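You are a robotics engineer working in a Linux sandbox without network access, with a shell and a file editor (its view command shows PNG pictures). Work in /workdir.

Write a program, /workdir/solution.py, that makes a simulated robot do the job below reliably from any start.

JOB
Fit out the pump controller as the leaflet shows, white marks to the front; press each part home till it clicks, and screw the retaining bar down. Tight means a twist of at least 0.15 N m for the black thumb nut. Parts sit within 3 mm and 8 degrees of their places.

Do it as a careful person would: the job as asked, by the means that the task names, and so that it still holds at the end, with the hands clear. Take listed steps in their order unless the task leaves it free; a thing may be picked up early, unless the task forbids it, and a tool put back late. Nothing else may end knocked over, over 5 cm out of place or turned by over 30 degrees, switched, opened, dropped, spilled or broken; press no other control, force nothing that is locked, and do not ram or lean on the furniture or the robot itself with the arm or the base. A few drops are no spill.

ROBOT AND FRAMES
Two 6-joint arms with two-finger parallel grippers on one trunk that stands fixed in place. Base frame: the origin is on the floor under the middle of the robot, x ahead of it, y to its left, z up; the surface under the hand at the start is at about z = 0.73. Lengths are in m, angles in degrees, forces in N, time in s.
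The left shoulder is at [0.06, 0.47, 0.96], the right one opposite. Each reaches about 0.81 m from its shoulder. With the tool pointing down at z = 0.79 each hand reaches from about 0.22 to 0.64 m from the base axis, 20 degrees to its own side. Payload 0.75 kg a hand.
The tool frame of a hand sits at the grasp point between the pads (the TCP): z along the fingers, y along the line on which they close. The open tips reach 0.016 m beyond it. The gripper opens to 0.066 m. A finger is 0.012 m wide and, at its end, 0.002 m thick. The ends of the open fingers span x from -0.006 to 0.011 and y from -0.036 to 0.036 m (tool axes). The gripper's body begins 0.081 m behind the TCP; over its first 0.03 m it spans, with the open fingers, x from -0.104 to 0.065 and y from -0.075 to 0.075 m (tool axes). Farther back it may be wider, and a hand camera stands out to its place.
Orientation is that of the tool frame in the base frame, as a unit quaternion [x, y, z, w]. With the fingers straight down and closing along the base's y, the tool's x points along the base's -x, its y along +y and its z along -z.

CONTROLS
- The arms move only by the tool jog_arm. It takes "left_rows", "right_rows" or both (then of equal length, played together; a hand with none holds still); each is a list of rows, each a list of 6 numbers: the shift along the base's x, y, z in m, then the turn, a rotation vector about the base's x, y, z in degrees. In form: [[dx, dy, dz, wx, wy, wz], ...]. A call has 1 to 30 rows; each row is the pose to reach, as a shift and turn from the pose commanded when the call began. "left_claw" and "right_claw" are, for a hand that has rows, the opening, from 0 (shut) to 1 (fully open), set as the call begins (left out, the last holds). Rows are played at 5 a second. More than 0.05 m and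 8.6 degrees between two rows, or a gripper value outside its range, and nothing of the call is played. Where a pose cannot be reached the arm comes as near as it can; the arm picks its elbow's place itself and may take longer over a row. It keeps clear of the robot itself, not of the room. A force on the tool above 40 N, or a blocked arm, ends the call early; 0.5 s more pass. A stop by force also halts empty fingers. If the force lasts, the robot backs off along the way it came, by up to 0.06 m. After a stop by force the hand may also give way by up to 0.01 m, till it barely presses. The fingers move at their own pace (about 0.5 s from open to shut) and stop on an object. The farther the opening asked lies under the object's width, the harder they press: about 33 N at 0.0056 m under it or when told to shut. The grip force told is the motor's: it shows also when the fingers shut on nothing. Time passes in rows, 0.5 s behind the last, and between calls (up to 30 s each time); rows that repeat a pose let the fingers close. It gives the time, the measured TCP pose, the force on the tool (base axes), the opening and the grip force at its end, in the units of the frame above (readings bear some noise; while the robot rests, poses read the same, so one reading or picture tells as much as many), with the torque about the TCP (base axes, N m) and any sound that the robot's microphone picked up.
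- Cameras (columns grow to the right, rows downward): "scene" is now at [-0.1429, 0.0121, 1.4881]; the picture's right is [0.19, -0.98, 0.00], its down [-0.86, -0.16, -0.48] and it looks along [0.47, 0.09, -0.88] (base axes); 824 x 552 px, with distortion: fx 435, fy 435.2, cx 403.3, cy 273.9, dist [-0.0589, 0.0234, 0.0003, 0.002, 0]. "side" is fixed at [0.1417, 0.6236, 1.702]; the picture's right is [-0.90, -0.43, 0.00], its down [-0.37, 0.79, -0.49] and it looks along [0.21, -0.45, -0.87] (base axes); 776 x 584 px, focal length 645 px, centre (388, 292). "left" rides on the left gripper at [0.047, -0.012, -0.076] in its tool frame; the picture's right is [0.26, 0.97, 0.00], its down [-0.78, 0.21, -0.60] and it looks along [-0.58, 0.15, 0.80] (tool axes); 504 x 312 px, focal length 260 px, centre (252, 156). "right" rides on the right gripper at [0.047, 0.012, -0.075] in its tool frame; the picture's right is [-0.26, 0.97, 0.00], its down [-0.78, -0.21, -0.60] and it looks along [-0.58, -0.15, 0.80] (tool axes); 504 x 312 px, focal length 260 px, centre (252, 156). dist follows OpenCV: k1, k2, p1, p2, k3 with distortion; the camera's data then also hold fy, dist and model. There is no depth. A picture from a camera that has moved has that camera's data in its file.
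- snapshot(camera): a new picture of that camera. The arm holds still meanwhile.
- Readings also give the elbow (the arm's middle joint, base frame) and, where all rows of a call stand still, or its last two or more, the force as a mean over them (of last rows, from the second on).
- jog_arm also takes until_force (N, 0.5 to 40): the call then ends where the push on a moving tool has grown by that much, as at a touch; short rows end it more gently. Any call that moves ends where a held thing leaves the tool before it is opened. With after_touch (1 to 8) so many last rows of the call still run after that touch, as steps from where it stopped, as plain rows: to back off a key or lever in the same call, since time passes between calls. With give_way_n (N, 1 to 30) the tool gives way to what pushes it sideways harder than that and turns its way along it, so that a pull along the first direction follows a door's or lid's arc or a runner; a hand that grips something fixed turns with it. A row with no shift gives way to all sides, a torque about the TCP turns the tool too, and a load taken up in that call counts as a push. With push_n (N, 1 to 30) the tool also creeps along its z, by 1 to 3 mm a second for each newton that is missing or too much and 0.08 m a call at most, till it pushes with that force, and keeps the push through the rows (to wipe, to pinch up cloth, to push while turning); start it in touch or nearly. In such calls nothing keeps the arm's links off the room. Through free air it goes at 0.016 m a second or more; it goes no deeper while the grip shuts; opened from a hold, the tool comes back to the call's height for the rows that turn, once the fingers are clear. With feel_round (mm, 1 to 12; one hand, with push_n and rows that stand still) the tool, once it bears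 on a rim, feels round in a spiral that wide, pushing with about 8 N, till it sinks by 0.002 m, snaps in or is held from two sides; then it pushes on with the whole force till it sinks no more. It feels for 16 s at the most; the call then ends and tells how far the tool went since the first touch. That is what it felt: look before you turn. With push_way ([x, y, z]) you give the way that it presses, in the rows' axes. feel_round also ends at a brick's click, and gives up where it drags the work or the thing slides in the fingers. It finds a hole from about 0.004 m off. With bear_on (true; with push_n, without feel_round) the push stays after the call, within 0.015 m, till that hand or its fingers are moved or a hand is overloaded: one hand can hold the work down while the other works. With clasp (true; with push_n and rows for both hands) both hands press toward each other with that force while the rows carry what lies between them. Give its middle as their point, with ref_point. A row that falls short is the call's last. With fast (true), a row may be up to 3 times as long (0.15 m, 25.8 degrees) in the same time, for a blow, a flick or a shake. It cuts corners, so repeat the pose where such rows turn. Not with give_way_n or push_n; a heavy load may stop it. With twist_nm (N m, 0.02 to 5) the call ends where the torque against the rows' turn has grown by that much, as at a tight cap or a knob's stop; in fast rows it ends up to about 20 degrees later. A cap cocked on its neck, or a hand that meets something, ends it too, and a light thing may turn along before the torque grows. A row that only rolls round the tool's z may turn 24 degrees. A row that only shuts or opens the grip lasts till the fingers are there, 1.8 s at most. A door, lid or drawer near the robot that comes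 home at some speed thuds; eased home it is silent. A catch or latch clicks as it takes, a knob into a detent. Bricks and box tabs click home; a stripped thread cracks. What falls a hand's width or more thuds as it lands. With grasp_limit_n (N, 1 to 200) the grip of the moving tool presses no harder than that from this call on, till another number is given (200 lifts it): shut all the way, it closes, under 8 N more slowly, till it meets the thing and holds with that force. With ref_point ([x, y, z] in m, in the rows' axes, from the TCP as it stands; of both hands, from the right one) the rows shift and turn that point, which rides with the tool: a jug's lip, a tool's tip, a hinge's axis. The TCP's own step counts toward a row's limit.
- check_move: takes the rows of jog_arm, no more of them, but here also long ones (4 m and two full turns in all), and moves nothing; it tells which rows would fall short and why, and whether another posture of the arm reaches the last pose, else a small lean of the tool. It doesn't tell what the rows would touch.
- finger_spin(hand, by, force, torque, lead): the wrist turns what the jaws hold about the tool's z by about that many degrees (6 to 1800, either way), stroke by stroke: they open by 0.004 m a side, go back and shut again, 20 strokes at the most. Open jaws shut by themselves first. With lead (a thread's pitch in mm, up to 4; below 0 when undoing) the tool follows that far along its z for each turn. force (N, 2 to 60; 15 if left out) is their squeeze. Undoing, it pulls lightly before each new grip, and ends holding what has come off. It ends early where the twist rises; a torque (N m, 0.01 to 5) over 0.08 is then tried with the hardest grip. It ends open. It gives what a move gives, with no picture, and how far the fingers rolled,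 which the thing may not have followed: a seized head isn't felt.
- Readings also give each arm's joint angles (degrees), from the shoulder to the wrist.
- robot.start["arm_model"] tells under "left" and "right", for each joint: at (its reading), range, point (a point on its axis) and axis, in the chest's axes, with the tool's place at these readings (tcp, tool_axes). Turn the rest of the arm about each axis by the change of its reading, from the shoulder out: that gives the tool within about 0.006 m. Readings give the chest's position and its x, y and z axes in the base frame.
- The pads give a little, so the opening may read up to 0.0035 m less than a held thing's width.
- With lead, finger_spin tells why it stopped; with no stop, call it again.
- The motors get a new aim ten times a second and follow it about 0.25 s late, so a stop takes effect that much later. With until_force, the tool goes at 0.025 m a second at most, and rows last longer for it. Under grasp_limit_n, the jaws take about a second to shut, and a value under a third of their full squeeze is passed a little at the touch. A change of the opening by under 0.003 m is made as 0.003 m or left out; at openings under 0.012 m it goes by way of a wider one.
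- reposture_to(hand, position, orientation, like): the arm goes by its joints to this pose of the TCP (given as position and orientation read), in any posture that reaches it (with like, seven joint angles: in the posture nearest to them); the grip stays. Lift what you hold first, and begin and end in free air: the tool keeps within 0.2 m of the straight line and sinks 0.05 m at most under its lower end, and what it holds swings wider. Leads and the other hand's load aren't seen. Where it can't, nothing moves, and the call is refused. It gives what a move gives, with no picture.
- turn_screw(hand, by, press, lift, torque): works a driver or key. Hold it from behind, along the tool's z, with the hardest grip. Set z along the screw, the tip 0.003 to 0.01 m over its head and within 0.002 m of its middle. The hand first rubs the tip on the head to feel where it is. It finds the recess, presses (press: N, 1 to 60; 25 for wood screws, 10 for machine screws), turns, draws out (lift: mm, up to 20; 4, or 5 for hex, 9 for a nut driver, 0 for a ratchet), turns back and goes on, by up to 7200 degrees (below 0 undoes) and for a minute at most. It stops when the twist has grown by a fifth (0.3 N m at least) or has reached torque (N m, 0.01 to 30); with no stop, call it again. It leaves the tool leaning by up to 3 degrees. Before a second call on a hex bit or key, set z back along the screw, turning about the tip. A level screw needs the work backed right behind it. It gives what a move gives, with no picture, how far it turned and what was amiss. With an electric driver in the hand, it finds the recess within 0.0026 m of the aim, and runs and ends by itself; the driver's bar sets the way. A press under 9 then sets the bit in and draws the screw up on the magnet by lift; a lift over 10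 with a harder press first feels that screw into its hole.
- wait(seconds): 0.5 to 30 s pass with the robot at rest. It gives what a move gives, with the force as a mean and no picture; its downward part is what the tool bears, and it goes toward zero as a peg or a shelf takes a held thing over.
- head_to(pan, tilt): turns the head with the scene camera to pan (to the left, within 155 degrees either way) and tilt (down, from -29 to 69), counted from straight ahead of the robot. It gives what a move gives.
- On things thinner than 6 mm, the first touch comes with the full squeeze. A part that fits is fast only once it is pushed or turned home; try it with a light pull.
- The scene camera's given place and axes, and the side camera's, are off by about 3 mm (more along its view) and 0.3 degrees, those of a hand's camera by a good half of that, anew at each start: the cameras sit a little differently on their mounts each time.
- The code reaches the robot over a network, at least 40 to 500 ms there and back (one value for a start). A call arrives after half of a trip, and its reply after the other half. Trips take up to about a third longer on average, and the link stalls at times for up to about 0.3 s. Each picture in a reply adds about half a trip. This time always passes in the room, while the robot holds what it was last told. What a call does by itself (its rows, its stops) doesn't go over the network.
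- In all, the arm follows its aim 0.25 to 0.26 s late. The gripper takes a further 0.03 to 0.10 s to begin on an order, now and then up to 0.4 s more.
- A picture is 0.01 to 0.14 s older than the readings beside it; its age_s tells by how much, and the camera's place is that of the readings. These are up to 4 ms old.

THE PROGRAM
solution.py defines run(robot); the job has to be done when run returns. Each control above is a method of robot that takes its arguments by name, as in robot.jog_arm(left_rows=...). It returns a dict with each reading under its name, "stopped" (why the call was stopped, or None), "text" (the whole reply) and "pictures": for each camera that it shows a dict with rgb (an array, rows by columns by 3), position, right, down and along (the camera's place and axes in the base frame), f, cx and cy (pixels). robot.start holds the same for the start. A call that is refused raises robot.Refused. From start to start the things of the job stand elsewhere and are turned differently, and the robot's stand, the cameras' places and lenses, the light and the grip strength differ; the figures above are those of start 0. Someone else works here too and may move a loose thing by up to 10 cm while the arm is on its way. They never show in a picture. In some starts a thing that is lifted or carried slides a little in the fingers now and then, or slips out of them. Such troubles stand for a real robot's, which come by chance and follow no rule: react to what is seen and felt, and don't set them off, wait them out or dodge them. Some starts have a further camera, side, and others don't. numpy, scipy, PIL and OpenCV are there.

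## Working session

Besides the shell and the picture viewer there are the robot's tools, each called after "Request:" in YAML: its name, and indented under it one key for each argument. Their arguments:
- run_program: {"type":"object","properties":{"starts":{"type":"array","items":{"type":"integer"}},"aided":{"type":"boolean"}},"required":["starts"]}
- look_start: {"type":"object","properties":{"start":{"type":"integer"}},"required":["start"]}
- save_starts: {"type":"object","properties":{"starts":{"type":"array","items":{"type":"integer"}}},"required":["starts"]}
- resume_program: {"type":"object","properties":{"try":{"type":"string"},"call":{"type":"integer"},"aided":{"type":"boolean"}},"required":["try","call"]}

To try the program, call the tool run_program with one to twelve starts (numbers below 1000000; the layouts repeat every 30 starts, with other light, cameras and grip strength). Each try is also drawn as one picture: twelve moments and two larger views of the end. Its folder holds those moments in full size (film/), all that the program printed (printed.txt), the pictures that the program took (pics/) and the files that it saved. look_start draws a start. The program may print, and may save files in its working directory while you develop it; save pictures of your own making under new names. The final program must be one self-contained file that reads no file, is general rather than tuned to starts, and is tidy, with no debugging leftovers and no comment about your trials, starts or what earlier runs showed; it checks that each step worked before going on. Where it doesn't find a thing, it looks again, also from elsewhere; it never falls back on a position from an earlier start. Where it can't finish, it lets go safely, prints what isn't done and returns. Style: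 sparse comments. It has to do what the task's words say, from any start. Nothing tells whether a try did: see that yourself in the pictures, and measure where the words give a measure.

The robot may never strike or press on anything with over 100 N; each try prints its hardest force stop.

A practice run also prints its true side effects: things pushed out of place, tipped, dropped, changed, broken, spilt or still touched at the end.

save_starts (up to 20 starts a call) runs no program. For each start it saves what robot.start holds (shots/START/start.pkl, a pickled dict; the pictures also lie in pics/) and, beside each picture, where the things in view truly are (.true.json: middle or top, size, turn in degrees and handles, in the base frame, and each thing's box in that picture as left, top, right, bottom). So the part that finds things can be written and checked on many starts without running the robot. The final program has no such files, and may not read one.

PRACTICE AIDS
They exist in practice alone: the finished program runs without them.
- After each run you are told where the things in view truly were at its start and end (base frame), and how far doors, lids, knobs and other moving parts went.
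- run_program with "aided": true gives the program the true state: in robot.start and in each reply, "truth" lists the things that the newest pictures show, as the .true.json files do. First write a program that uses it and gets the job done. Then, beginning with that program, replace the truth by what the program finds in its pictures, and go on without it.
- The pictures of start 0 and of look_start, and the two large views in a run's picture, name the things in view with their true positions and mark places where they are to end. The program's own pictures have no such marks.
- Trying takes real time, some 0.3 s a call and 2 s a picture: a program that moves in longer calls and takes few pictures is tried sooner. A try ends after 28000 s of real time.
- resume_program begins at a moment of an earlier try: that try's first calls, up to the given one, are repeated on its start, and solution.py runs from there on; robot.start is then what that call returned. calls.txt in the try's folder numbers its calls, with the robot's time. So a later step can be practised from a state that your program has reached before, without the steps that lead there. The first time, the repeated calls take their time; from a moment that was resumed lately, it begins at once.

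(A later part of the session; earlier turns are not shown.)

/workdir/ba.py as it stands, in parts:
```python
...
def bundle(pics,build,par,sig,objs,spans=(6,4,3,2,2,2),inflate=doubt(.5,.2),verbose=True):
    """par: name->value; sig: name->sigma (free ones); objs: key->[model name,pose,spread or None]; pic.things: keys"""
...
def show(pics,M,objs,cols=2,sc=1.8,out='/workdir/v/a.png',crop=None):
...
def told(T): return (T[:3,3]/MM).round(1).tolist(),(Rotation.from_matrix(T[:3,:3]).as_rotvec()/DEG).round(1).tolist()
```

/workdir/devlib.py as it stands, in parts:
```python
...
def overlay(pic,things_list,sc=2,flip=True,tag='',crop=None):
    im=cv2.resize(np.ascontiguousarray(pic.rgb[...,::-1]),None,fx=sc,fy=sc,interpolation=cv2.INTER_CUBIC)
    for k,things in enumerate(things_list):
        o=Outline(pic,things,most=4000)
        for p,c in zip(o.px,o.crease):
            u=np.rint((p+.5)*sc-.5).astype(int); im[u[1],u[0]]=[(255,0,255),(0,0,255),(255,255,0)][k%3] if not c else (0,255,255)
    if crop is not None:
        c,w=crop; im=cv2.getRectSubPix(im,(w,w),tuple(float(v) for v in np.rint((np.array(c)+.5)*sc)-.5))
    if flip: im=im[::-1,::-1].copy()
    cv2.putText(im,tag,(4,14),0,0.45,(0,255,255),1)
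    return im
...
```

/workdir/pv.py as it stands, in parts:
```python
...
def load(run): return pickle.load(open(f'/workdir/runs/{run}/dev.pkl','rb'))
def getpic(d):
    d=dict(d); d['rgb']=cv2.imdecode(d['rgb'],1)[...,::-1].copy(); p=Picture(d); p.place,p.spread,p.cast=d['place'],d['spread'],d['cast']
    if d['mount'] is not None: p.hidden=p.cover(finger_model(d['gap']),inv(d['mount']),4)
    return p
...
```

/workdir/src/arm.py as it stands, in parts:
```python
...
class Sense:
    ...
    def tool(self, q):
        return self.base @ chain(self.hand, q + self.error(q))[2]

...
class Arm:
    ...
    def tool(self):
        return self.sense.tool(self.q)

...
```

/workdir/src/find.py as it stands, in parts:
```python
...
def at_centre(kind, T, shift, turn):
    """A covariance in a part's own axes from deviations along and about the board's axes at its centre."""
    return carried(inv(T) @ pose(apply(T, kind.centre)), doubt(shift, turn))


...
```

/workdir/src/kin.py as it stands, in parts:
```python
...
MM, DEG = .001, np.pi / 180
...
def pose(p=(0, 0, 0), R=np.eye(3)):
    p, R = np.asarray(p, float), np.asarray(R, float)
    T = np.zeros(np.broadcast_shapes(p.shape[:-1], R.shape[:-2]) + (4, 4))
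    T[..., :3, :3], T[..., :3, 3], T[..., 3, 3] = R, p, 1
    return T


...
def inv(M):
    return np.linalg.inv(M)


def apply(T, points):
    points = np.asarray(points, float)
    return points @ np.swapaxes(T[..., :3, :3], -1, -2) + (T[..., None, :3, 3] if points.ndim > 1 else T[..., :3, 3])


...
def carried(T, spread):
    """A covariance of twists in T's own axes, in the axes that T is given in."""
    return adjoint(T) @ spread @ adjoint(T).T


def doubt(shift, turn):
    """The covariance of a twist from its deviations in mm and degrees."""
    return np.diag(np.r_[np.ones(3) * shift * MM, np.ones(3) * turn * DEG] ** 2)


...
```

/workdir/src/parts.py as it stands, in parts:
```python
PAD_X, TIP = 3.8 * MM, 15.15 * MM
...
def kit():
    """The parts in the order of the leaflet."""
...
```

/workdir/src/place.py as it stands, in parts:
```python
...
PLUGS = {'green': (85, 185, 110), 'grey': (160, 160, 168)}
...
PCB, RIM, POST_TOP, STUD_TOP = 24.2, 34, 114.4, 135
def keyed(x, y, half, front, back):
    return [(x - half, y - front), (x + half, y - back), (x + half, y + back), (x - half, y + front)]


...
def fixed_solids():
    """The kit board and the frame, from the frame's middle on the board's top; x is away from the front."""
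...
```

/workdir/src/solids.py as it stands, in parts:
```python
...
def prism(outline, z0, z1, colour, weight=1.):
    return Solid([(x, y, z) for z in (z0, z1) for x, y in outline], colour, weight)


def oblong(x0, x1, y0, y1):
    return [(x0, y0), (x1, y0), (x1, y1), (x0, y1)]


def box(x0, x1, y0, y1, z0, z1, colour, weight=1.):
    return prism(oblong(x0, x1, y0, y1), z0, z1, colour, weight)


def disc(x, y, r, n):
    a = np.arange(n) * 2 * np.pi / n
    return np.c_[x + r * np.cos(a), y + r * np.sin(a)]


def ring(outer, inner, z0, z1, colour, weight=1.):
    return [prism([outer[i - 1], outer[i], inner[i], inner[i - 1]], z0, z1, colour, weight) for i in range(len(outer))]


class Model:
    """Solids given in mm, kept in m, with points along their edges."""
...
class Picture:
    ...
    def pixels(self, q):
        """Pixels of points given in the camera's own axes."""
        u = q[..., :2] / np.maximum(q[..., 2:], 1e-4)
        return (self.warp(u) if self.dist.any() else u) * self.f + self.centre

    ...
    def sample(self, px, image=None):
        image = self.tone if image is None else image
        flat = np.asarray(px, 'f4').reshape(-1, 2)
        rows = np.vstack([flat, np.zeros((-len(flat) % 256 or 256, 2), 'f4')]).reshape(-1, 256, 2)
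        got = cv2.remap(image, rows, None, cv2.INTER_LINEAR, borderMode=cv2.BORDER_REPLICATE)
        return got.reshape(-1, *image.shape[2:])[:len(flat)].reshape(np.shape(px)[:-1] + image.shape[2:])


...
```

View /workdir/v/a.png

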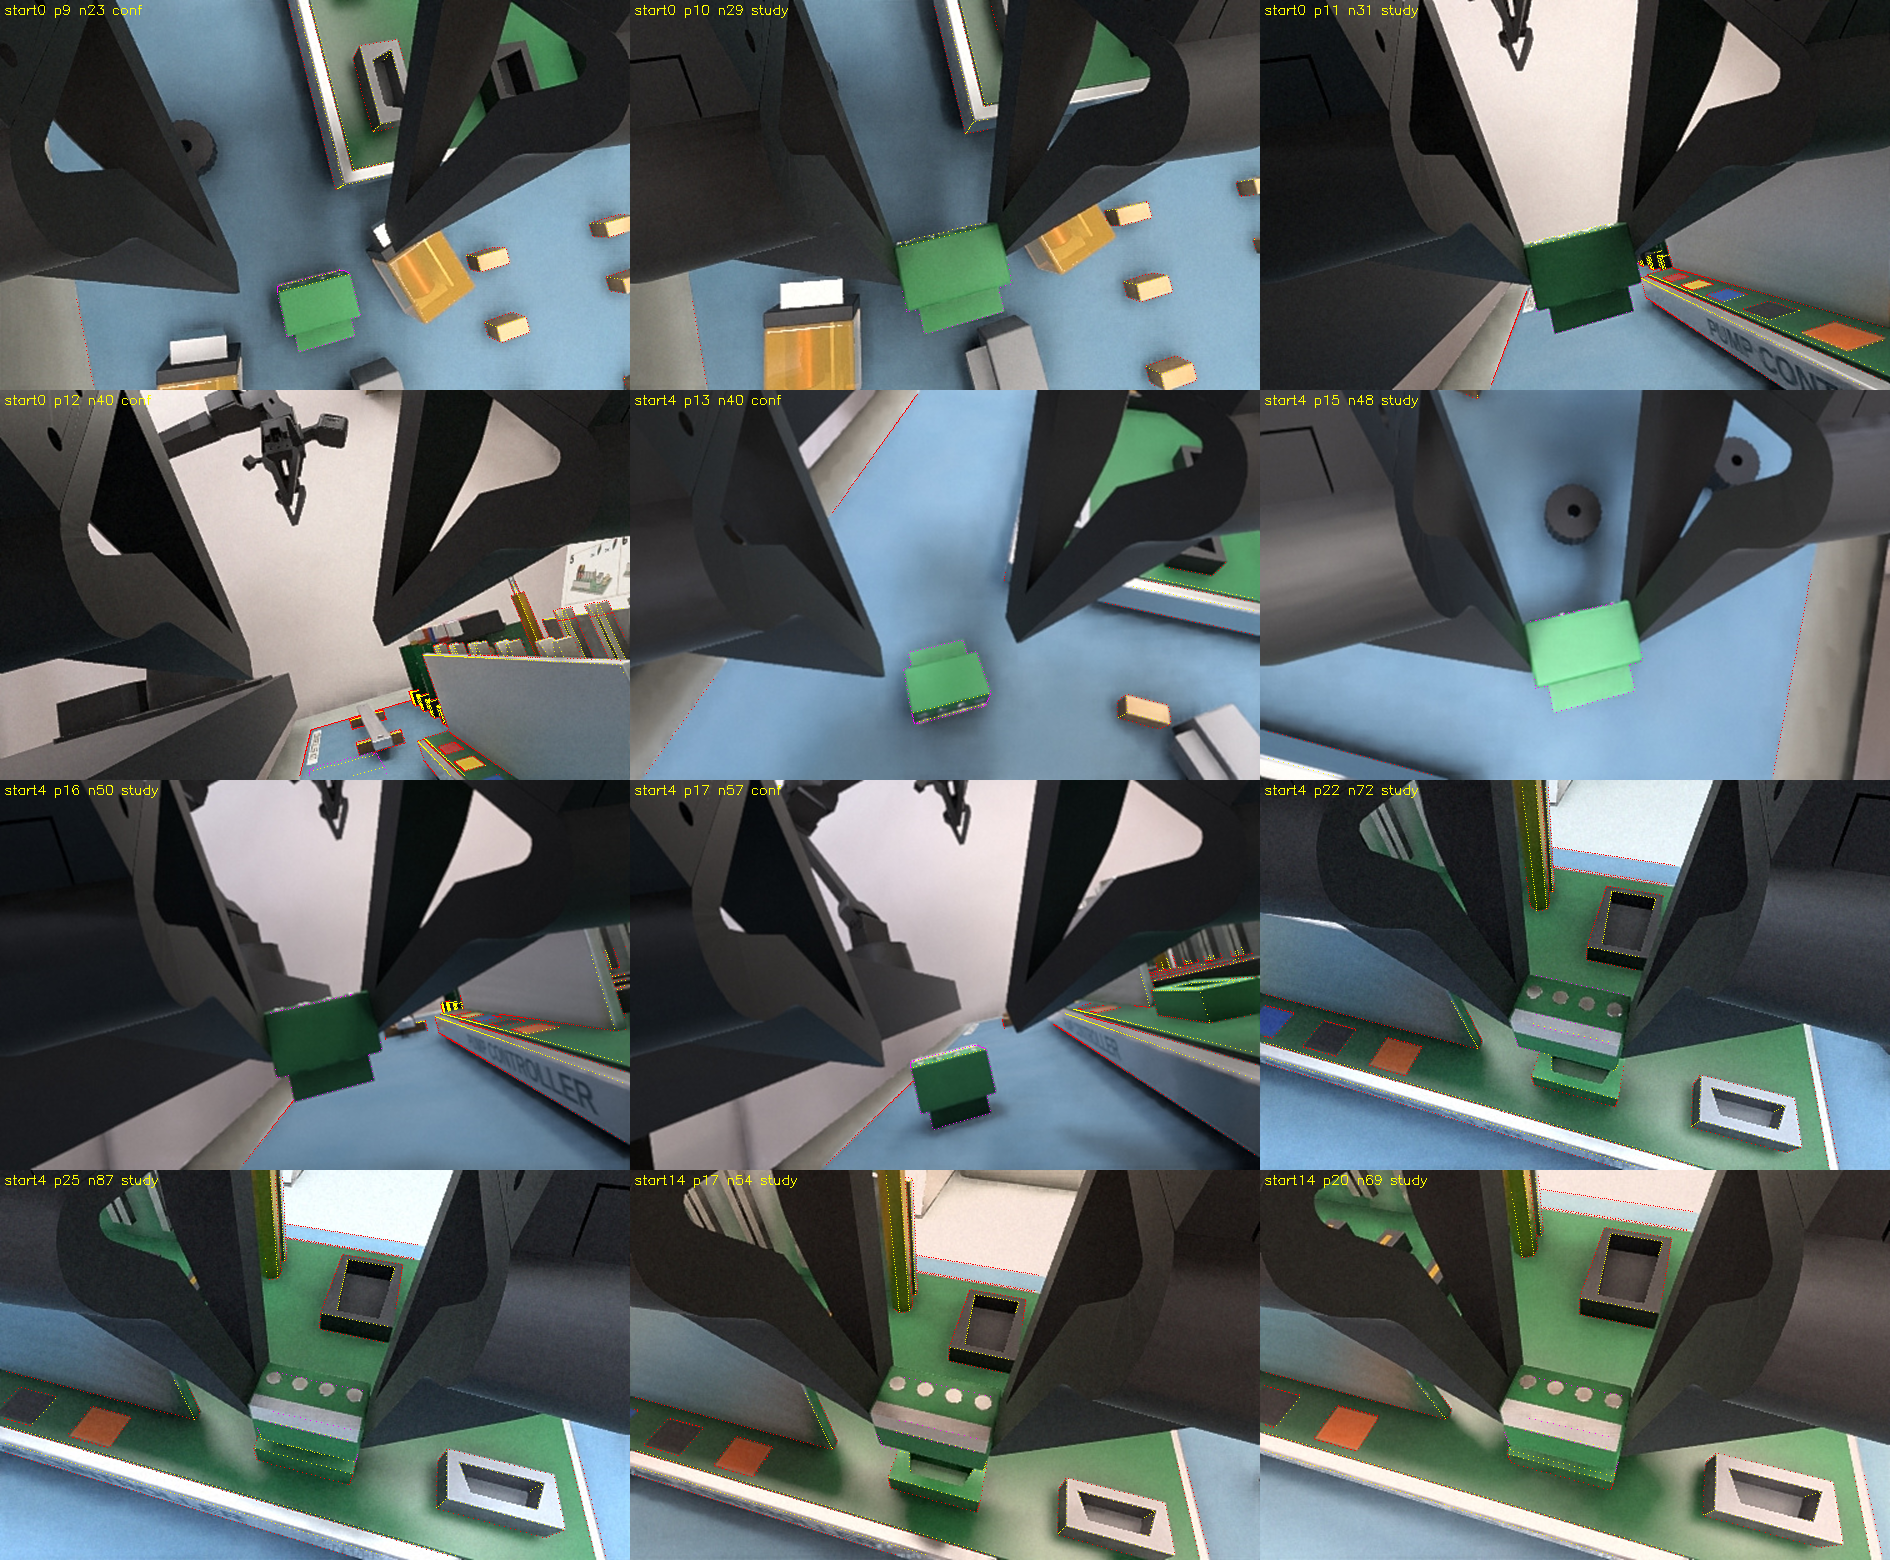

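```bash
cd /workdir && cat > calls.py <<'EOF'
import pickle,sys,numpy as np
R=pickle.load(open(f'runs/{sys.argv[1]}/dev.pkl','rb'))
for n in range(int(sys.argv[2]),int(sys.argv[3])+1):
    name,k,a=R['calls'][n-1-R['n0']]
    h=k.get('hand') or k.get('camera') or ('left' if 'left_rows' in k else 'right')
    kk={x:(len(v),np.round(v[-1],3).tolist()) if x.endswith('rows') else v for x,v in k.items() if x not in('like','orientation')}
    rest=[l for l in a.get('text','').split('\n') if not l.startswith(('time','left_','right_','chest','head','left j','right j','stops so'))]
    print(n,name,kk,a.get(h+'_position'),a.get(h+'_force'),a.get(h+'_finger_gap'),a.get('refused',''),rest)
EOF
python calls.py 014_start0 30 40; python pv.py 4 -4 470 014_start4 20-25 014_start14 15-20
```

```text
30 jog_arm {'right_rows': (27, [-0.059, 0.199, -0.007, 87.703, 8.512, 6.907])} [0.2405, 0.1006, 0.8068] [0.9, 0.8, 3.0] 0.0298  ["right hand out of reach, approached as far as the arm can: row 26 (row 26: the arm would meet the robot's body; short by 0.017 m and 4.0 degrees)"]
31 snapshot {'camera': 'right'} None None None  ['taken']
32 jog_arm {'right_rows': (7, [0.002, 0.003, -0.021, 0.817, -0.366, 0.087])} [0.2403, 0.1022, 0.7966] [-1.9, -4.5, 3.5] 0.0298  ["right hand out of reach, approached as far as the arm can: row 5 (row 5: the arm would meet the robot's body; short by 0.008 m and 1.0 degrees)"]
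33 reposture_to {'hand': 'right', 'position': [0.24107936404125546, 0.09998665323349698, 0.7702411061195661]} None None None it found no way there; nothing moved ['']
34 jog_arm {'right_rows': (5, [-0.002, -0.004, -0.004, -0.616, 0.29, -0.0])} [0.2392, 0.1004, 0.7957] [-0.6, -1.6, 0.9] 0.0298  ["right hand out of reach, approached as far as the arm can: row 4 (row 4: the arm would meet the robot's body; short by 0.004 m and 1.0 degrees)"]
35 reposture_to {'hand': 'right', 'position': [0.24107936404125546, 0.09998665323349698, 0.7702411061195661]} None None None it found no way there; nothing moved ['']
36 jog_arm {'right_rows': (5, [0.0, 0.0, 0.0, 0.0, 0.0, 0.0])} [0.2397, 0.1008, 0.7976] [2.2, 2.8, -1.1] 0.0298  []
37 jog_arm {'right_rows': (16, [0.002, 0.004, -0.003, 0.631, -0.246, 0.031])} [0.2408, 0.1045, 0.7996] [-0.6, -1.9, 3.4] 0.0298  []
38 jog_arm {'right_rows': (1, [0.0, 0.0, 0.0, 0.0, 0.0, 0.0]), 'right_claw': 0.6363636363636362} [0.241, 0.1044, 0.7991] [-0.8, -2.8, 1.7] 0.042  []
39 jog_arm {'right_rows': (8, [0.005, -0.036, 0.07, 5.0, 1.414, 4.731])} [0.2444, 0.0683, 0.8532] [3.7, 7.3, -5.3] 0.042  []
40 snapshot {'camera': 'right'} None None None  ['taken']
```

View /workdir/v/a.png

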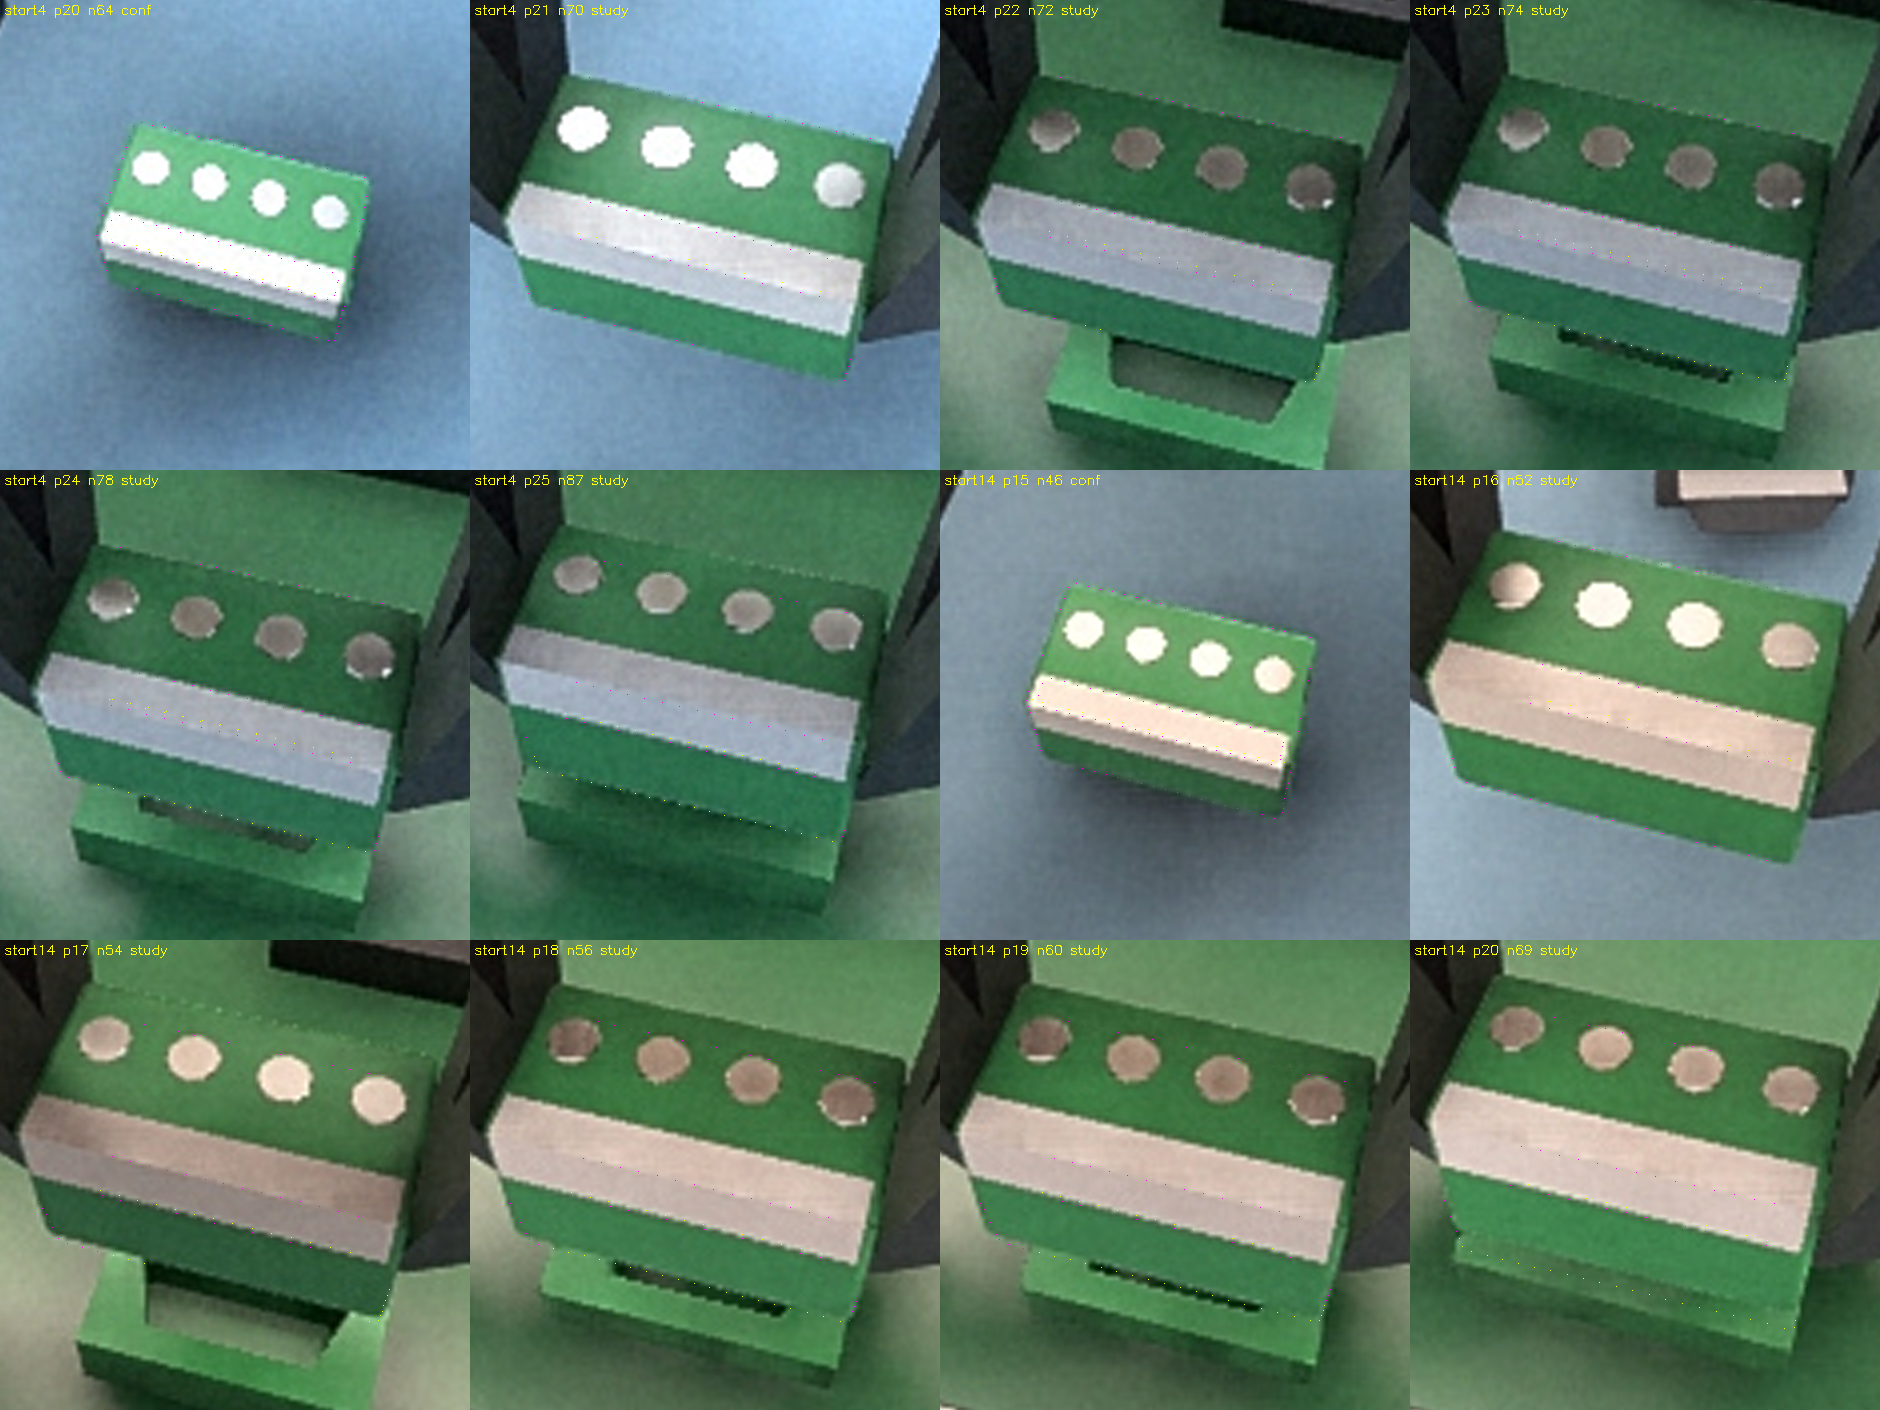

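```bash
cd /workdir && cat ba.py
```

```text
from devlib import *
def load(f,want=lambda d:True):
    out=[]
    for k,d in enumerate(pickle.load(open(f,'rb'))):
        if d.get('place') is None or not want(d): continue
        p=Picture(d); p.place,p.spread,p.tag,p.d,p.k=d['place'].copy(),d['spread'],d['tag'],d,k
        p.hidden=p.cover(finger_model(d['gap']),inv(d['mount']),4); p.guess=p.place.copy(); p.things=[]
        out.append(p)
    return out
def bundle(pics,build,par,sig,objs,spans=(6,4,3,2,2,2),inflate=doubt(.5,.2),verbose=True):
    """par: name->value; sig: name->sigma (free ones); objs: key->[model name,pose,spread or None]; pic.things: keys"""
    names=list(sig); keys=[k for k in objs if objs[k][2] is not None]; p0=dict(par); o0={k:objs[k][1].copy() for k in keys}
    N=len(names)+6*len(keys)+6*len(pics); oi={k:len(names)+6*i for i,k in enumerate(keys)}; c0=len(names)+6*len(keys)
    for span in spans:
        M={n:Model(s) for n,s in build(par).items()}
        dC={}
        for j,n in enumerate(names):
            for m,s in build(dict(par,**{n:par[n]+.01})).items():
                d=(np.vstack([x.corners for x in s])/1000-M[m].corners)/.01
                if np.abs(d).max()>0: dC.setdefault(m,[]).append((j,d))
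        blocks=[]
        for i,p in enumerate(pics):
            things=[(M[objs[k][0]],inv(p.place)@objs[k][1]) for k in p.things]
            for a,k in enumerate(p.things):
                model,T=things[a]; e=Outline(p,[things[a]]+things[:a]+things[a+1:],most=1500)
                if len(e.px)<8: continue
                off,st=e.peaks(p,span); Jo=edge_rates(p,T,e); cols=[c0+6*i+np.arange(6)]; Js=[-Jo@adjoint(inv(objs[k][1]))]
                if k in oi: cols.append(oi[k]+np.arange(6)); Js.append(Jo)
                for j,d in dC.get(objs[k][0],[]):
                    en,al=model.ends[e.index],model.along[e.index,None]; dp=d[en[:,0]]*(1-al)+d[en[:,1]]*al
                    cols.append([j]); Js.append(np.einsum('nc,nc->n',p.pixels(apply(T,e.points+dp*.01))-e.px,e.across)[:,None]/.01)
                L=len(np.unique(np.rint(e.px/4),axis=0))*3
                blocks.append((np.concatenate(cols),np.hstack(Js),off,st,e.weights*min(L/5,200)/len(e.px),i,k))
        P=np.zeros((N,N)); away=np.zeros(N)
        for j,n in enumerate(names): P[j,j]=1/sig[n]**2; away[j]=par[n]-p0[n]
        for k in keys: s=slice(oi[k],oi[k]+6); P[s,s]=inv(objs[k][2]); away[s]=unscrew(inv(o0[k])@objs[k][1])
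        for i,p in enumerate(pics): s=slice(c0+6*i,c0+6*i+6); P[s,s]=inv(p.spread+carried(p.guess,inflate)); away[s]=unscrew(p.place@inv(p.guess))
        d=np.zeros(N)
        for width in np.geomspace(span/1.5,max(.7,span/4),5):
            H=P.copy(); g=-P@away; sc={}
            for cols,J,off,st,w,i,k in blocks:
                dr,f=pull(off,st,J@d[cols],width); H[np.ix_(cols,cols)]+=J.T@(J*(f*w)[:,None]); g[cols]+=J.T@(f*w*dr); sc.setdefault(objs[k][0],[]).append(f@w/w.sum())
            d=np.linalg.solve(H,g)
        for j,n in enumerate(names): par[n]+=d[j]
        for k in keys: objs[k][1]=objs[k][1]@screw(d[oi[k]:oi[k]+6])
        for i,p in enumerate(pics): p.place=screw(d[c0+6*i:c0+6*i+6])@p.place
    C=inv(H)
    if verbose:
        print({m:round(float(np.mean(v)),2) for m,v in sc.items()})
        print(', '.join(f'{n}={par[n]:.2f}±{C[j,j]**.5:.2f}' for j,n in enumerate(names)))
    return {n:Model(s) for n,s in build(par).items()}
def show(pics,M,objs,cols=2,sc=1.8,out='/workdir/v/a.png',crop=None):
    ims=[]
    for p in pics:
        things=[(M[objs[k][0]],inv(p.place)@objs[k][1]) for k in p.things]
        tl=[[things[a]]+things[:a]+things[a+1:] for a in range(len(things))]
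        if crop:
            q=apply(inv(p.place),objs[p.things[1]][1]@np.r_[crop[2],1])[:3] if False else apply(inv(p.place),apply(objs[p.things[1]][1],crop[2]))
            s=crop[0]/(crop[1]*MM*260/q[2]); ims.append(overlay(p,tl,s,tag=f'{p.k} {p.tag}',crop=(p.pixels(q),crop[0])))
        else: ims.append(overlay(p,tl,sc,tag=f'{p.k} {p.tag}'))
    sheet(ims,cols,out)
def told(T): return (T[:3,3]/MM).round(1).tolist(),(Rotation.from_matrix(T[:3,:3]).as_rotvec()/DEG).round(1).tolist()
```

```bash
cd /workdir && cat > ba2.py <<'EOF'
from ba import *
import pv
def gather(runs,index,want=lambda d,T:True):
    """pictures that show thing `index`; each gets its own free pose"""
    pics=[]; objs={'fixed':['fixed',pose(),None]}; K=kit()
    for run in runs:
        R=pv.load(run)
        for k,d in enumerate(R['pics']):
            for i,T in d['show']:
                if i not in index or d['mount'] is None or not want(d,T): continue
                p=pv.getpic(d); p.guess=p.place.copy(); p.k=k; p.tag=run[4:]+d['tag']; key=(run,k,i); p.d=d
                if 'study' in d['tag']:
                    g=inv(p.place@inv(d['mount']))@T; S=carried(inv(g)@pose([PAD_X,0,.01]),doubt([2,.4,2],[.7,4,.7]))
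                else: S=at_centre(K[i].kind,T,[2,2,.25],[.6,.6,4])
                objs[key]=['part',T.copy(),S]; p.things=['fixed',key]; pics.append(p)
    return pics,objs
EOF
cat > t.py <<'EOF'
from ba2 import *
pics,objs=gather(['014_start4','014_start14','014_start0'],[0],lambda d,T:not(d['n'] in(40,48) and d['base'][1,3]>-.15 and T[2,3]>.03 and 'conf' in d['tag']))
c=PLUGS['green']
def build(p):
    S=[box(-p['hx'],p['hx'],-p['hy'],p['hy'],0,p['top'],c),prism(keyed(0,0,p['px'],p['pf'],p['pb']),-p['len'],0,c),
       box(-p['hx']-p['mo'],p['mx'],-p['my'],p['my'],p['mz'],p['top']+p['mt'],(215,215,215))]
    S+=[prism(disc(p['sx'],y*p['sp'],p['sr'],10),p['top']-1,p['top']+p['st'],(200,200,200),.5) for y in(-1.5,-.5,.5,1.5)]
    F=fixed_solids(); i=[k for k,s in enumerate(F) if np.all(s.colour==c)]
    outer=oblong(p['kx']-p['ox'],p['kx']+p['ox'],p['ky']-p['oy'],p['ky']+p['oy'])
    F[i[0]:i[-1]+1]=ring(outer,keyed(p['kx'],p['ky'],p['kh'],p['kf'],p['kb']),PCB,p['rim'],c)+[prism(outer,PCB,PCB+1.5,c,weight=0)]
    return {'part':S,'fixed':F}
par=dict(hx=7.7,hy=15.35,top=17.6,px=4,pf=9,pb=12.1,len=8.2,mo=.3,mx=-4.3,my=14.8,mz=10.5,mt=.4,sx=2.3,sp=7.5,sr=2,st=.5,kx=-55,ky=-75,ox=8.05,oy=16.1,kh=4.35,kf=9.3,kb=12.4,rim=34)
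sig={k:.6 for k in par}; sig['mz']=2; sig['mo']=sig['mt']=sig['st']=.3
M=bundle(pics,build,par,sig,objs,spans=(7,5,4,3,2,2,2))
for p in pics:
    T=objs[p.things[1]][1]; print(p.k,p.tag,told(T),'in hand',told(inv(p.place@inv(p.d['mount']))@T)[0])
show([p for p in pics if objs[p.things[1]][1][2,2]>.9][:15],M,objs,5,crop=(370,60,np.zeros(3)))
EOF
python t.py
```

```text
{'fixed': 0.6, 'part': 0.56}
hx=7.87±0.09, hy=15.32±0.05, top=17.55±0.11, px=4.12±0.28, pf=8.96±0.60, pb=12.04±0.08, len=8.33±0.15, mo=0.84±0.17, mx=-4.46±0.15, my=14.76±0.14, mz=17.68±0.12, mt=0.14±0.10, sx=2.23±0.44, sp=7.62±0.15, sr=2.05±0.17, st=0.50±0.30, kx=-53.76±0.20, ky=-74.91±0.17, ox=6.22±0.20, oy=16.34±0.17, kh=3.98±0.45, kf=9.39±0.54, kb=12.56±0.55, rim=34.66±0.18
3 start4 conf ([-112.9, -180.3, 8.0], [-43.2, -82.1, -43.3]) in hand [-15.8, -4.4, 82.5]
10 start4 conf ([-113.0, -180.5, 8.1], [-43.0, -82.4, -42.8]) in hand [-6.2, -2.8, 55.3]
11 start4 study ([-112.1, -179.5, 37.5], [-42.2, -81.7, -43.2]) in hand [-5.7, -0.4, 9.8]
12 start4 study ([-96.6, -224.1, 37.1], [89.4, -51.8, 91.1]) in hand [-5.8, -0.3, 9.9]
13 start4 conf ([-98.1, -223.9, 8.4], [91.1, -51.7, 90.4]) in hand [-5.7, 0.4, 54.6]
14 start4 conf ([-98.1, -224.0, 8.4], [91.0, -52.0, 90.0]) in hand [10.6, 0.1, 60.3]
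15 start4 study ([-96.3, -222.9, 38.9], [90.1, -52.0, 91.3]) in hand [12.3, 0.0, 15.2]
16 start4 study ([-148.0, -59.4, 37.6], [1.0, 1.0, -71.5]) in hand [11.5, -0.3, 17.1]
17 start4 conf ([-147.5, -61.4, 8.3], [0.4, 0.6, -72.0]) in hand [10.2, -2.0, 61.4]
20 start4 conf ([-146.7, -63.0, 8.3], [0.2, 0.7, -71.5]) in hand [0.8, -0.4, 64.4]
21 start4 study ([-146.6, -62.9, 39.8], [-4.8, -6.0, -71.5]) in hand [4.5, -0.4, 15.5]
22 start4 study ([-54.4, -72.4, 56.7], [0.1, -7.3, -0.1]) in hand [3.5, -0.2, 18.7]
23 start4 study ([-55.2, -74.4, 46.6], [-0.3, -7.8, -0.1]) in hand [3.5, -0.2, 18.9]
24 start4 study ([-55.1, -75.5, 47.1], [-0.1, -8.1, -0.0]) in hand [3.6, -0.2, 18.8]
25 start4 study ([-53.6, -75.6, 35.3], [-0.6, -1.0, 0.6]) in hand [4.4, -0.2, 21.7]
3 start14 conf ([-123.3, -194.7, 8.2], [90.3, -53.0, 90.0]) in hand [-12.6, 8.1, 78.4]
11 start14 conf ([-123.4, -194.8, 8.3], [90.0, -53.1, 89.8]) in hand [12.5, 0.1, 59.9]
12 start14 study ([-123.9, -195.3, 37.6], [89.0, -52.4, 90.8]) in hand [10.6, -0.1, 15.2]
13 start14 study ([-124.9, -226.2, 35.8], [-0.6, -0.4, -67.2]) in hand [9.4, -0.1, 18.3]
14 start14 conf ([-123.4, -225.6, 8.3], [1.1, 1.7, -68.8]) in hand [9.6, 0.2, 62.2]
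15 start14 conf ([-123.0, -226.0, 8.2], [0.8, 1.5, -67.4]) in hand [3.0, 3.3, 62.2]
16 start14 study ([-122.0, -227.4, 40.2], [-5.0, -7.5, -67.4]) in hand [5.4, 0.2, 14.4]
17 start14 study ([-52.2, -74.3, 51.6], [0.1, -8.3, 0.1]) in hand [2.3, 0.2, 23.8]
18 start14 study ([-55.2, -75.5, 46.6], [0.1, 4.5, -0.2]) in hand [4.4, 0.3, 22.1]
19 start14 study ([-55.3, -74.8, 46.7], [0.0, 3.6, 0.3]) in hand [3.8, 0.1, 22.5]
20 start14 study ([-55.2, -75.4, 34.4], [-0.9, 8.8, 0.8]) in hand [6.6, -0.2, 19.9]
3 start0 conf conf ([-100.6, -222.9, 8.3], [-70.9, -70.3, -70.1]) in hand [-11.6, -4.2, 84.9]
9 start0 conf ([-100.5, -222.8, 8.3], [-70.7, -69.9, -70.3]) in hand [9.7, -0.6, 64.0]
10 start0 study ([-102.7, -224.8, 36.9], [-68.7, -69.4, -69.9]) in hand [14.1, -0.3, 18.0]
11 start0 study ([-136.1, 7.2, 55.4], [0.4, 2.5, -87.0]) in hand [13.8, -0.2, 18.0]
16 start0 conf ([-155.3, 12.4, 15.4], [58.3, -84.1, -84.1]) in hand [-12.7, -9.9, 79.0]
```

View /workdir/v/a.png

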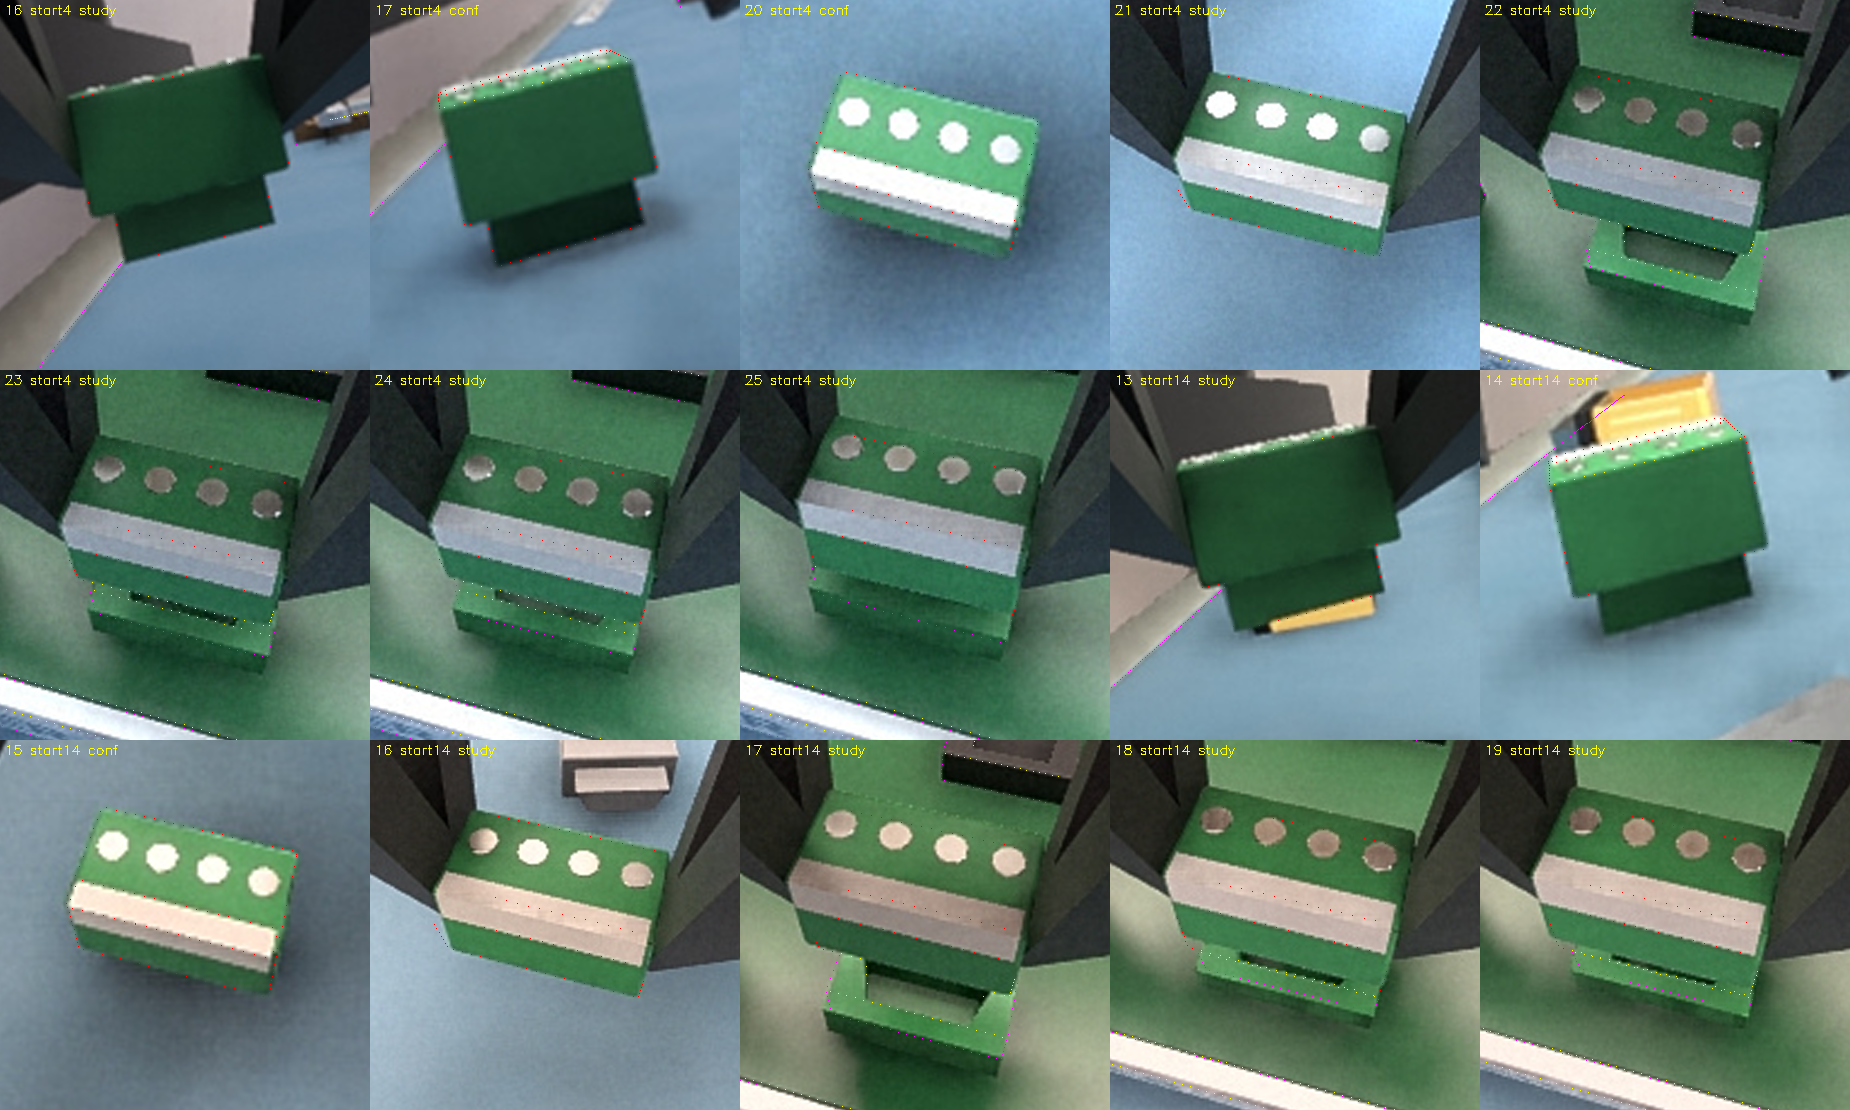

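```bash
cd /workdir && cat > t.py <<'EOF'
from ba2 import *
pics,objs=gather(['014_start4','014_start14'],[0],lambda d,T:'conf' in d['tag'])
c=PLUGS['green']
def build(p):
    S=[box(-p['hx'],p['hx'],-p['hy'],p['hy'],0,p['top'],c),prism(keyed(0,0,p['px'],p['pf'],p['pb']),-p['len'],0,c),
       box(-p['hx']-p['mo'],p['mx'],-p['my'],p['my'],p['mz'],p['top']+p['mt'],(215,215,215))]
    S+=[prism(disc(p['sx'],y*p['sp'],p['sr'],6),p['top']-1,p['top']+p['st'],(200,200,200),1) for y in(-1.5,-.5,.5,1.5)]
    return {'part':S,'fixed':fixed_solids()}
par=dict(hx=7.7,hy=15.35,top=17.6,px=4,pf=9,pb=12.1,len=8.2,mo=.3,mx=-4.3,my=14.8,mz=10.5,mt=.4,sx=2.3,sp=7.5,sr=2.2,st=.5)
sig={k:.6 for k in par}; sig['mz']=2; sig['mo']=sig['mt']=sig['st']=.3
M={n:Model(s) for n,s in build(par).items()}
up=[p for p in pics if objs[p.things[1]][1][2,2]>.9]
for p in up[1::2]:
    T=objs[p.things[1]][1]; C=inv(p.place)@T
    print([ (z,p.sample(p.pixels(apply(C,np.array([-7.9,0,z])*MM)),p.rgb).tolist()) for z in range(4,19)])
M=bundle(pics,build,par,sig,objs,spans=(3,2,2,2))
show(up,M,objs,4,crop=(470,50,np.array([0,0,.008])))
EOF
python t.py
```

```text
[(4, [54, 114, 86]), (5, [53, 114, 86]), (6, [56, 116, 90]), (7, [58, 117, 93]), (8, [61, 117, 96]), (9, [71, 116, 101]), (10, [113, 147, 140]), (11, [176, 201, 200]), (12, [170, 189, 194]), (13, [165, 181, 188]), (14, [161, 176, 183]), (15, [161, 171, 178]), (16, [194, 200, 205]), (17, [251, 254, 255]), (18, [254, 254, 255])]
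[(4, [51, 96, 63]), (5, [55, 99, 66]), (6, [54, 98, 65]), (7, [53, 96, 64]), (8, [54, 94, 63]), (9, [58, 86, 59]), (10, [93, 106, 87]), (11, [146, 146, 133]), (12, [161, 154, 145]), (13, [160, 151, 144]), (14, [162, 150, 143]), (15, [161, 146, 136]), (16, [192, 173, 158]), (17, [253, 233, 217]), (18, [255, 235, 217])]
{'fixed': 0.61, 'part': 0.57}
hx=7.79±0.12, hy=15.34±0.07, top=17.51±0.17, px=4.02±0.50, pf=8.98±0.60, pb=12.07±0.15, len=8.49±0.26, mo=0.57±0.20, mx=-4.44±0.17, my=14.69±0.15, mz=11.35±0.60, mt=0.36±0.13, sx=2.08±0.20, sp=7.69±0.13, sr=2.50±0.13, st=0.31±0.16
```

View /workdir/v/a.png

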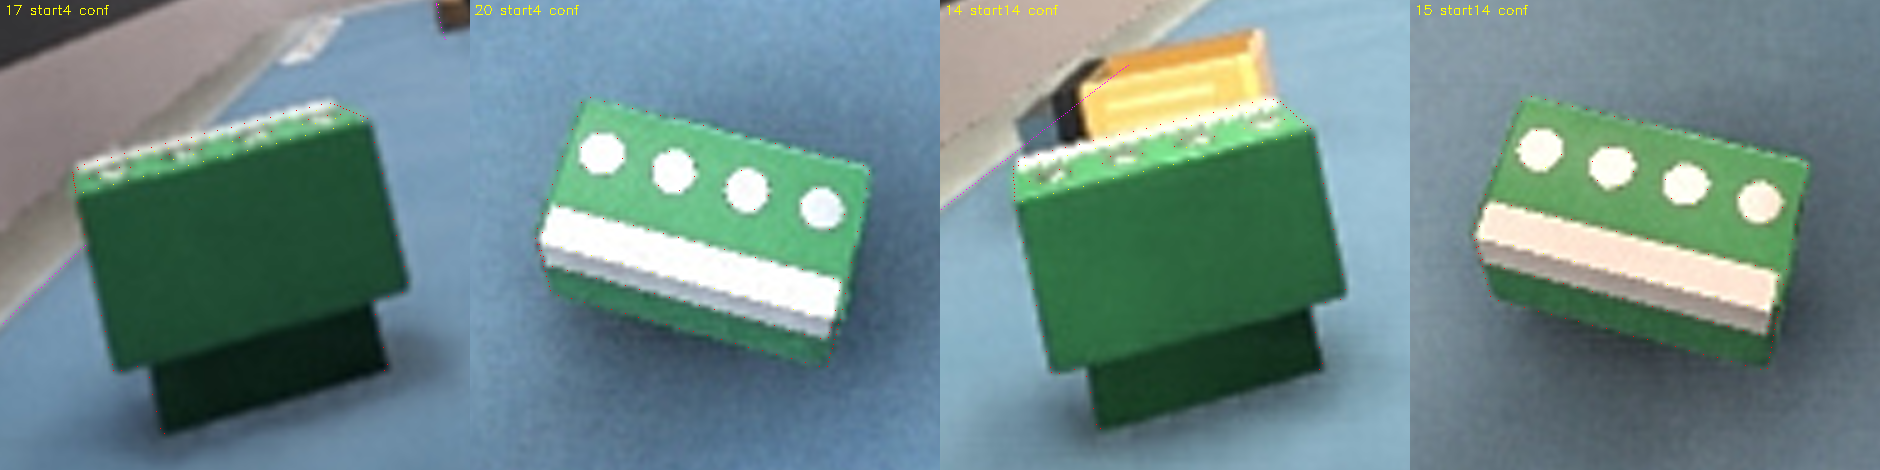

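```bash
cd /workdir && sed -i 's/im\[u\[1\],u\[0\]\]=/im[u[1]:u[1]+1+(sc>2.5),u[0]:u[0]+1+(sc>2.5)]=/' devlib.py && cat > t.py <<'EOF'
from ba2 import *
pics,objs=gather(['014_start4','014_start14'],[0])
c=PLUGS['green']
def build(p):
    S=[box(-p['hx'],p['hx'],-p['hy'],p['hy'],0,p['top'],c),prism(keyed(0,0,p['px'],p['pf'],p['pb']),-p['len'],0,c),
       box(-p['hx']-p['mo'],p['mx'],-p['my'],p['my'],p['mz'],p['top']+p['mt'],(215,215,215))]
    S+=[prism(disc(p['sx'],y*p['sp'],p['sr'],6),p['top']-1,p['top']+p['st'],(200,200,200),1) for y in(-1.5,-.5,.5,1.5)]
    return {'part':S,'fixed':fixed_solids()}
par=dict(hx=7.75,hy=15.35,top=17.55,px=4,pf=9,pb=12.1,len=8.3,mo=.3,mx=-4.4,my=14.7,mz=10.7,mt=.35,sx=2.1,sp=7.65,sr=2.45,st=.3)
sig={k:.3 for k in par}; sig['mz']=1
g={}
for p in pics:
    key=p.things[1]; tool=p.place@inv(p.d['mount'])
    if 'study' in p.tag and (p.k>=21 if 'start4' in p.tag else p.k>=16):
        g.setdefault(key[0],inv(tool)@objs[key][1]); objs[key][1]=tool@g[key[0]]
M=bundle(pics,build,par,sig,objs,spans=(3,3,2,2,2,2))
sel=[]
for p in pics:
    T=objs[p.things[1]][1]
    if 'study' in p.tag: print(p.k,p.tag,told(T),'in hand',told(inv(p.place@inv(p.d['mount']))@T)[0]); 
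    if (p.k>=21 if 'start4' in p.tag else p.k>=16): sel.append(p)
show(sel,M,objs,5,crop=(380,55,np.array([0,0,.004])))
EOF
python t.py
```

```text
{'fixed': 0.59, 'part': 0.62}
hx=7.70±0.07, hy=15.36±0.05, top=17.59±0.11, px=4.11±0.25, pf=9.00±0.30, pb=12.05±0.09, len=8.29±0.14, mo=0.61±0.16, mx=-4.38±0.11, my=14.67±0.12, mz=11.64±0.22, mt=0.35±0.10, sx=2.12±0.10, sp=7.63±0.06, sr=2.52±0.05, st=0.41±0.10
11 start4 study ([-112.1, -179.5, 37.5], [-42.6, -82.2, -43.2]) in hand [-5.8, -0.4, 9.8]
12 start4 study ([-96.7, -224.0, 37.0], [90.0, -52.3, 90.6]) in hand [-5.9, -0.3, 9.9]
15 start4 study ([-96.5, -222.6, 37.9], [90.0, -51.8, 91.4]) in hand [12.1, -0.1, 16.2]
16 start4 study ([-148.2, -58.9, 37.3], [0.1, -0.2, -71.6]) in hand [11.5, -0.4, 17.8]
21 start4 study ([-146.3, -63.3, 37.1], [-0.1, 0.9, -71.4]) in hand [4.0, -0.1, 18.3]
22 start4 study ([-54.9, -72.4, 57.1], [0.1, -0.4, -0.0]) in hand [4.0, -0.1, 18.3]
23 start4 study ([-55.8, -74.3, 47.3], [-0.3, -0.8, -0.1]) in hand [4.2, -0.1, 18.2]
24 start4 study ([-55.8, -75.4, 47.7], [-0.1, -1.3, -0.1]) in hand [4.2, -0.2, 18.2]
25 start4 study ([-54.6, -75.4, 40.3], [-1.1, 2.9, 0.3]) in hand [5.2, -0.0, 16.7]
12 start14 study ([-124.4, -194.7, 36.0], [90.9, -53.3, 89.7]) in hand [10.2, -0.3, 17.0]
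13 start14 study ([-124.4, -227.6, 36.5], [1.8, 3.3, -67.1]) in hand [9.8, 0.1, 16.5]
16 start14 study ([-121.8, -228.0, 37.2], [-0.1, 0.4, -67.4]) in hand [4.9, 0.3, 17.5]
17 start14 study ([-55.4, -74.3, 57.9], [-0.5, -1.7, -0.2]) in hand [4.9, 0.2, 17.3]
18 start14 study ([-55.7, -75.5, 51.7], [-0.8, 7.6, -0.6]) in hand [5.1, 0.2, 17.0]
19 start14 study ([-56.2, -74.8, 52.3], [-0.7, 7.9, -0.2]) in hand [5.1, 0.2, 17.0]
20 start14 study ([-53.9, -75.1, 37.8], [-1.2, 9.2, 0.1]) in hand [5.5, 0.2, 16.4]
```

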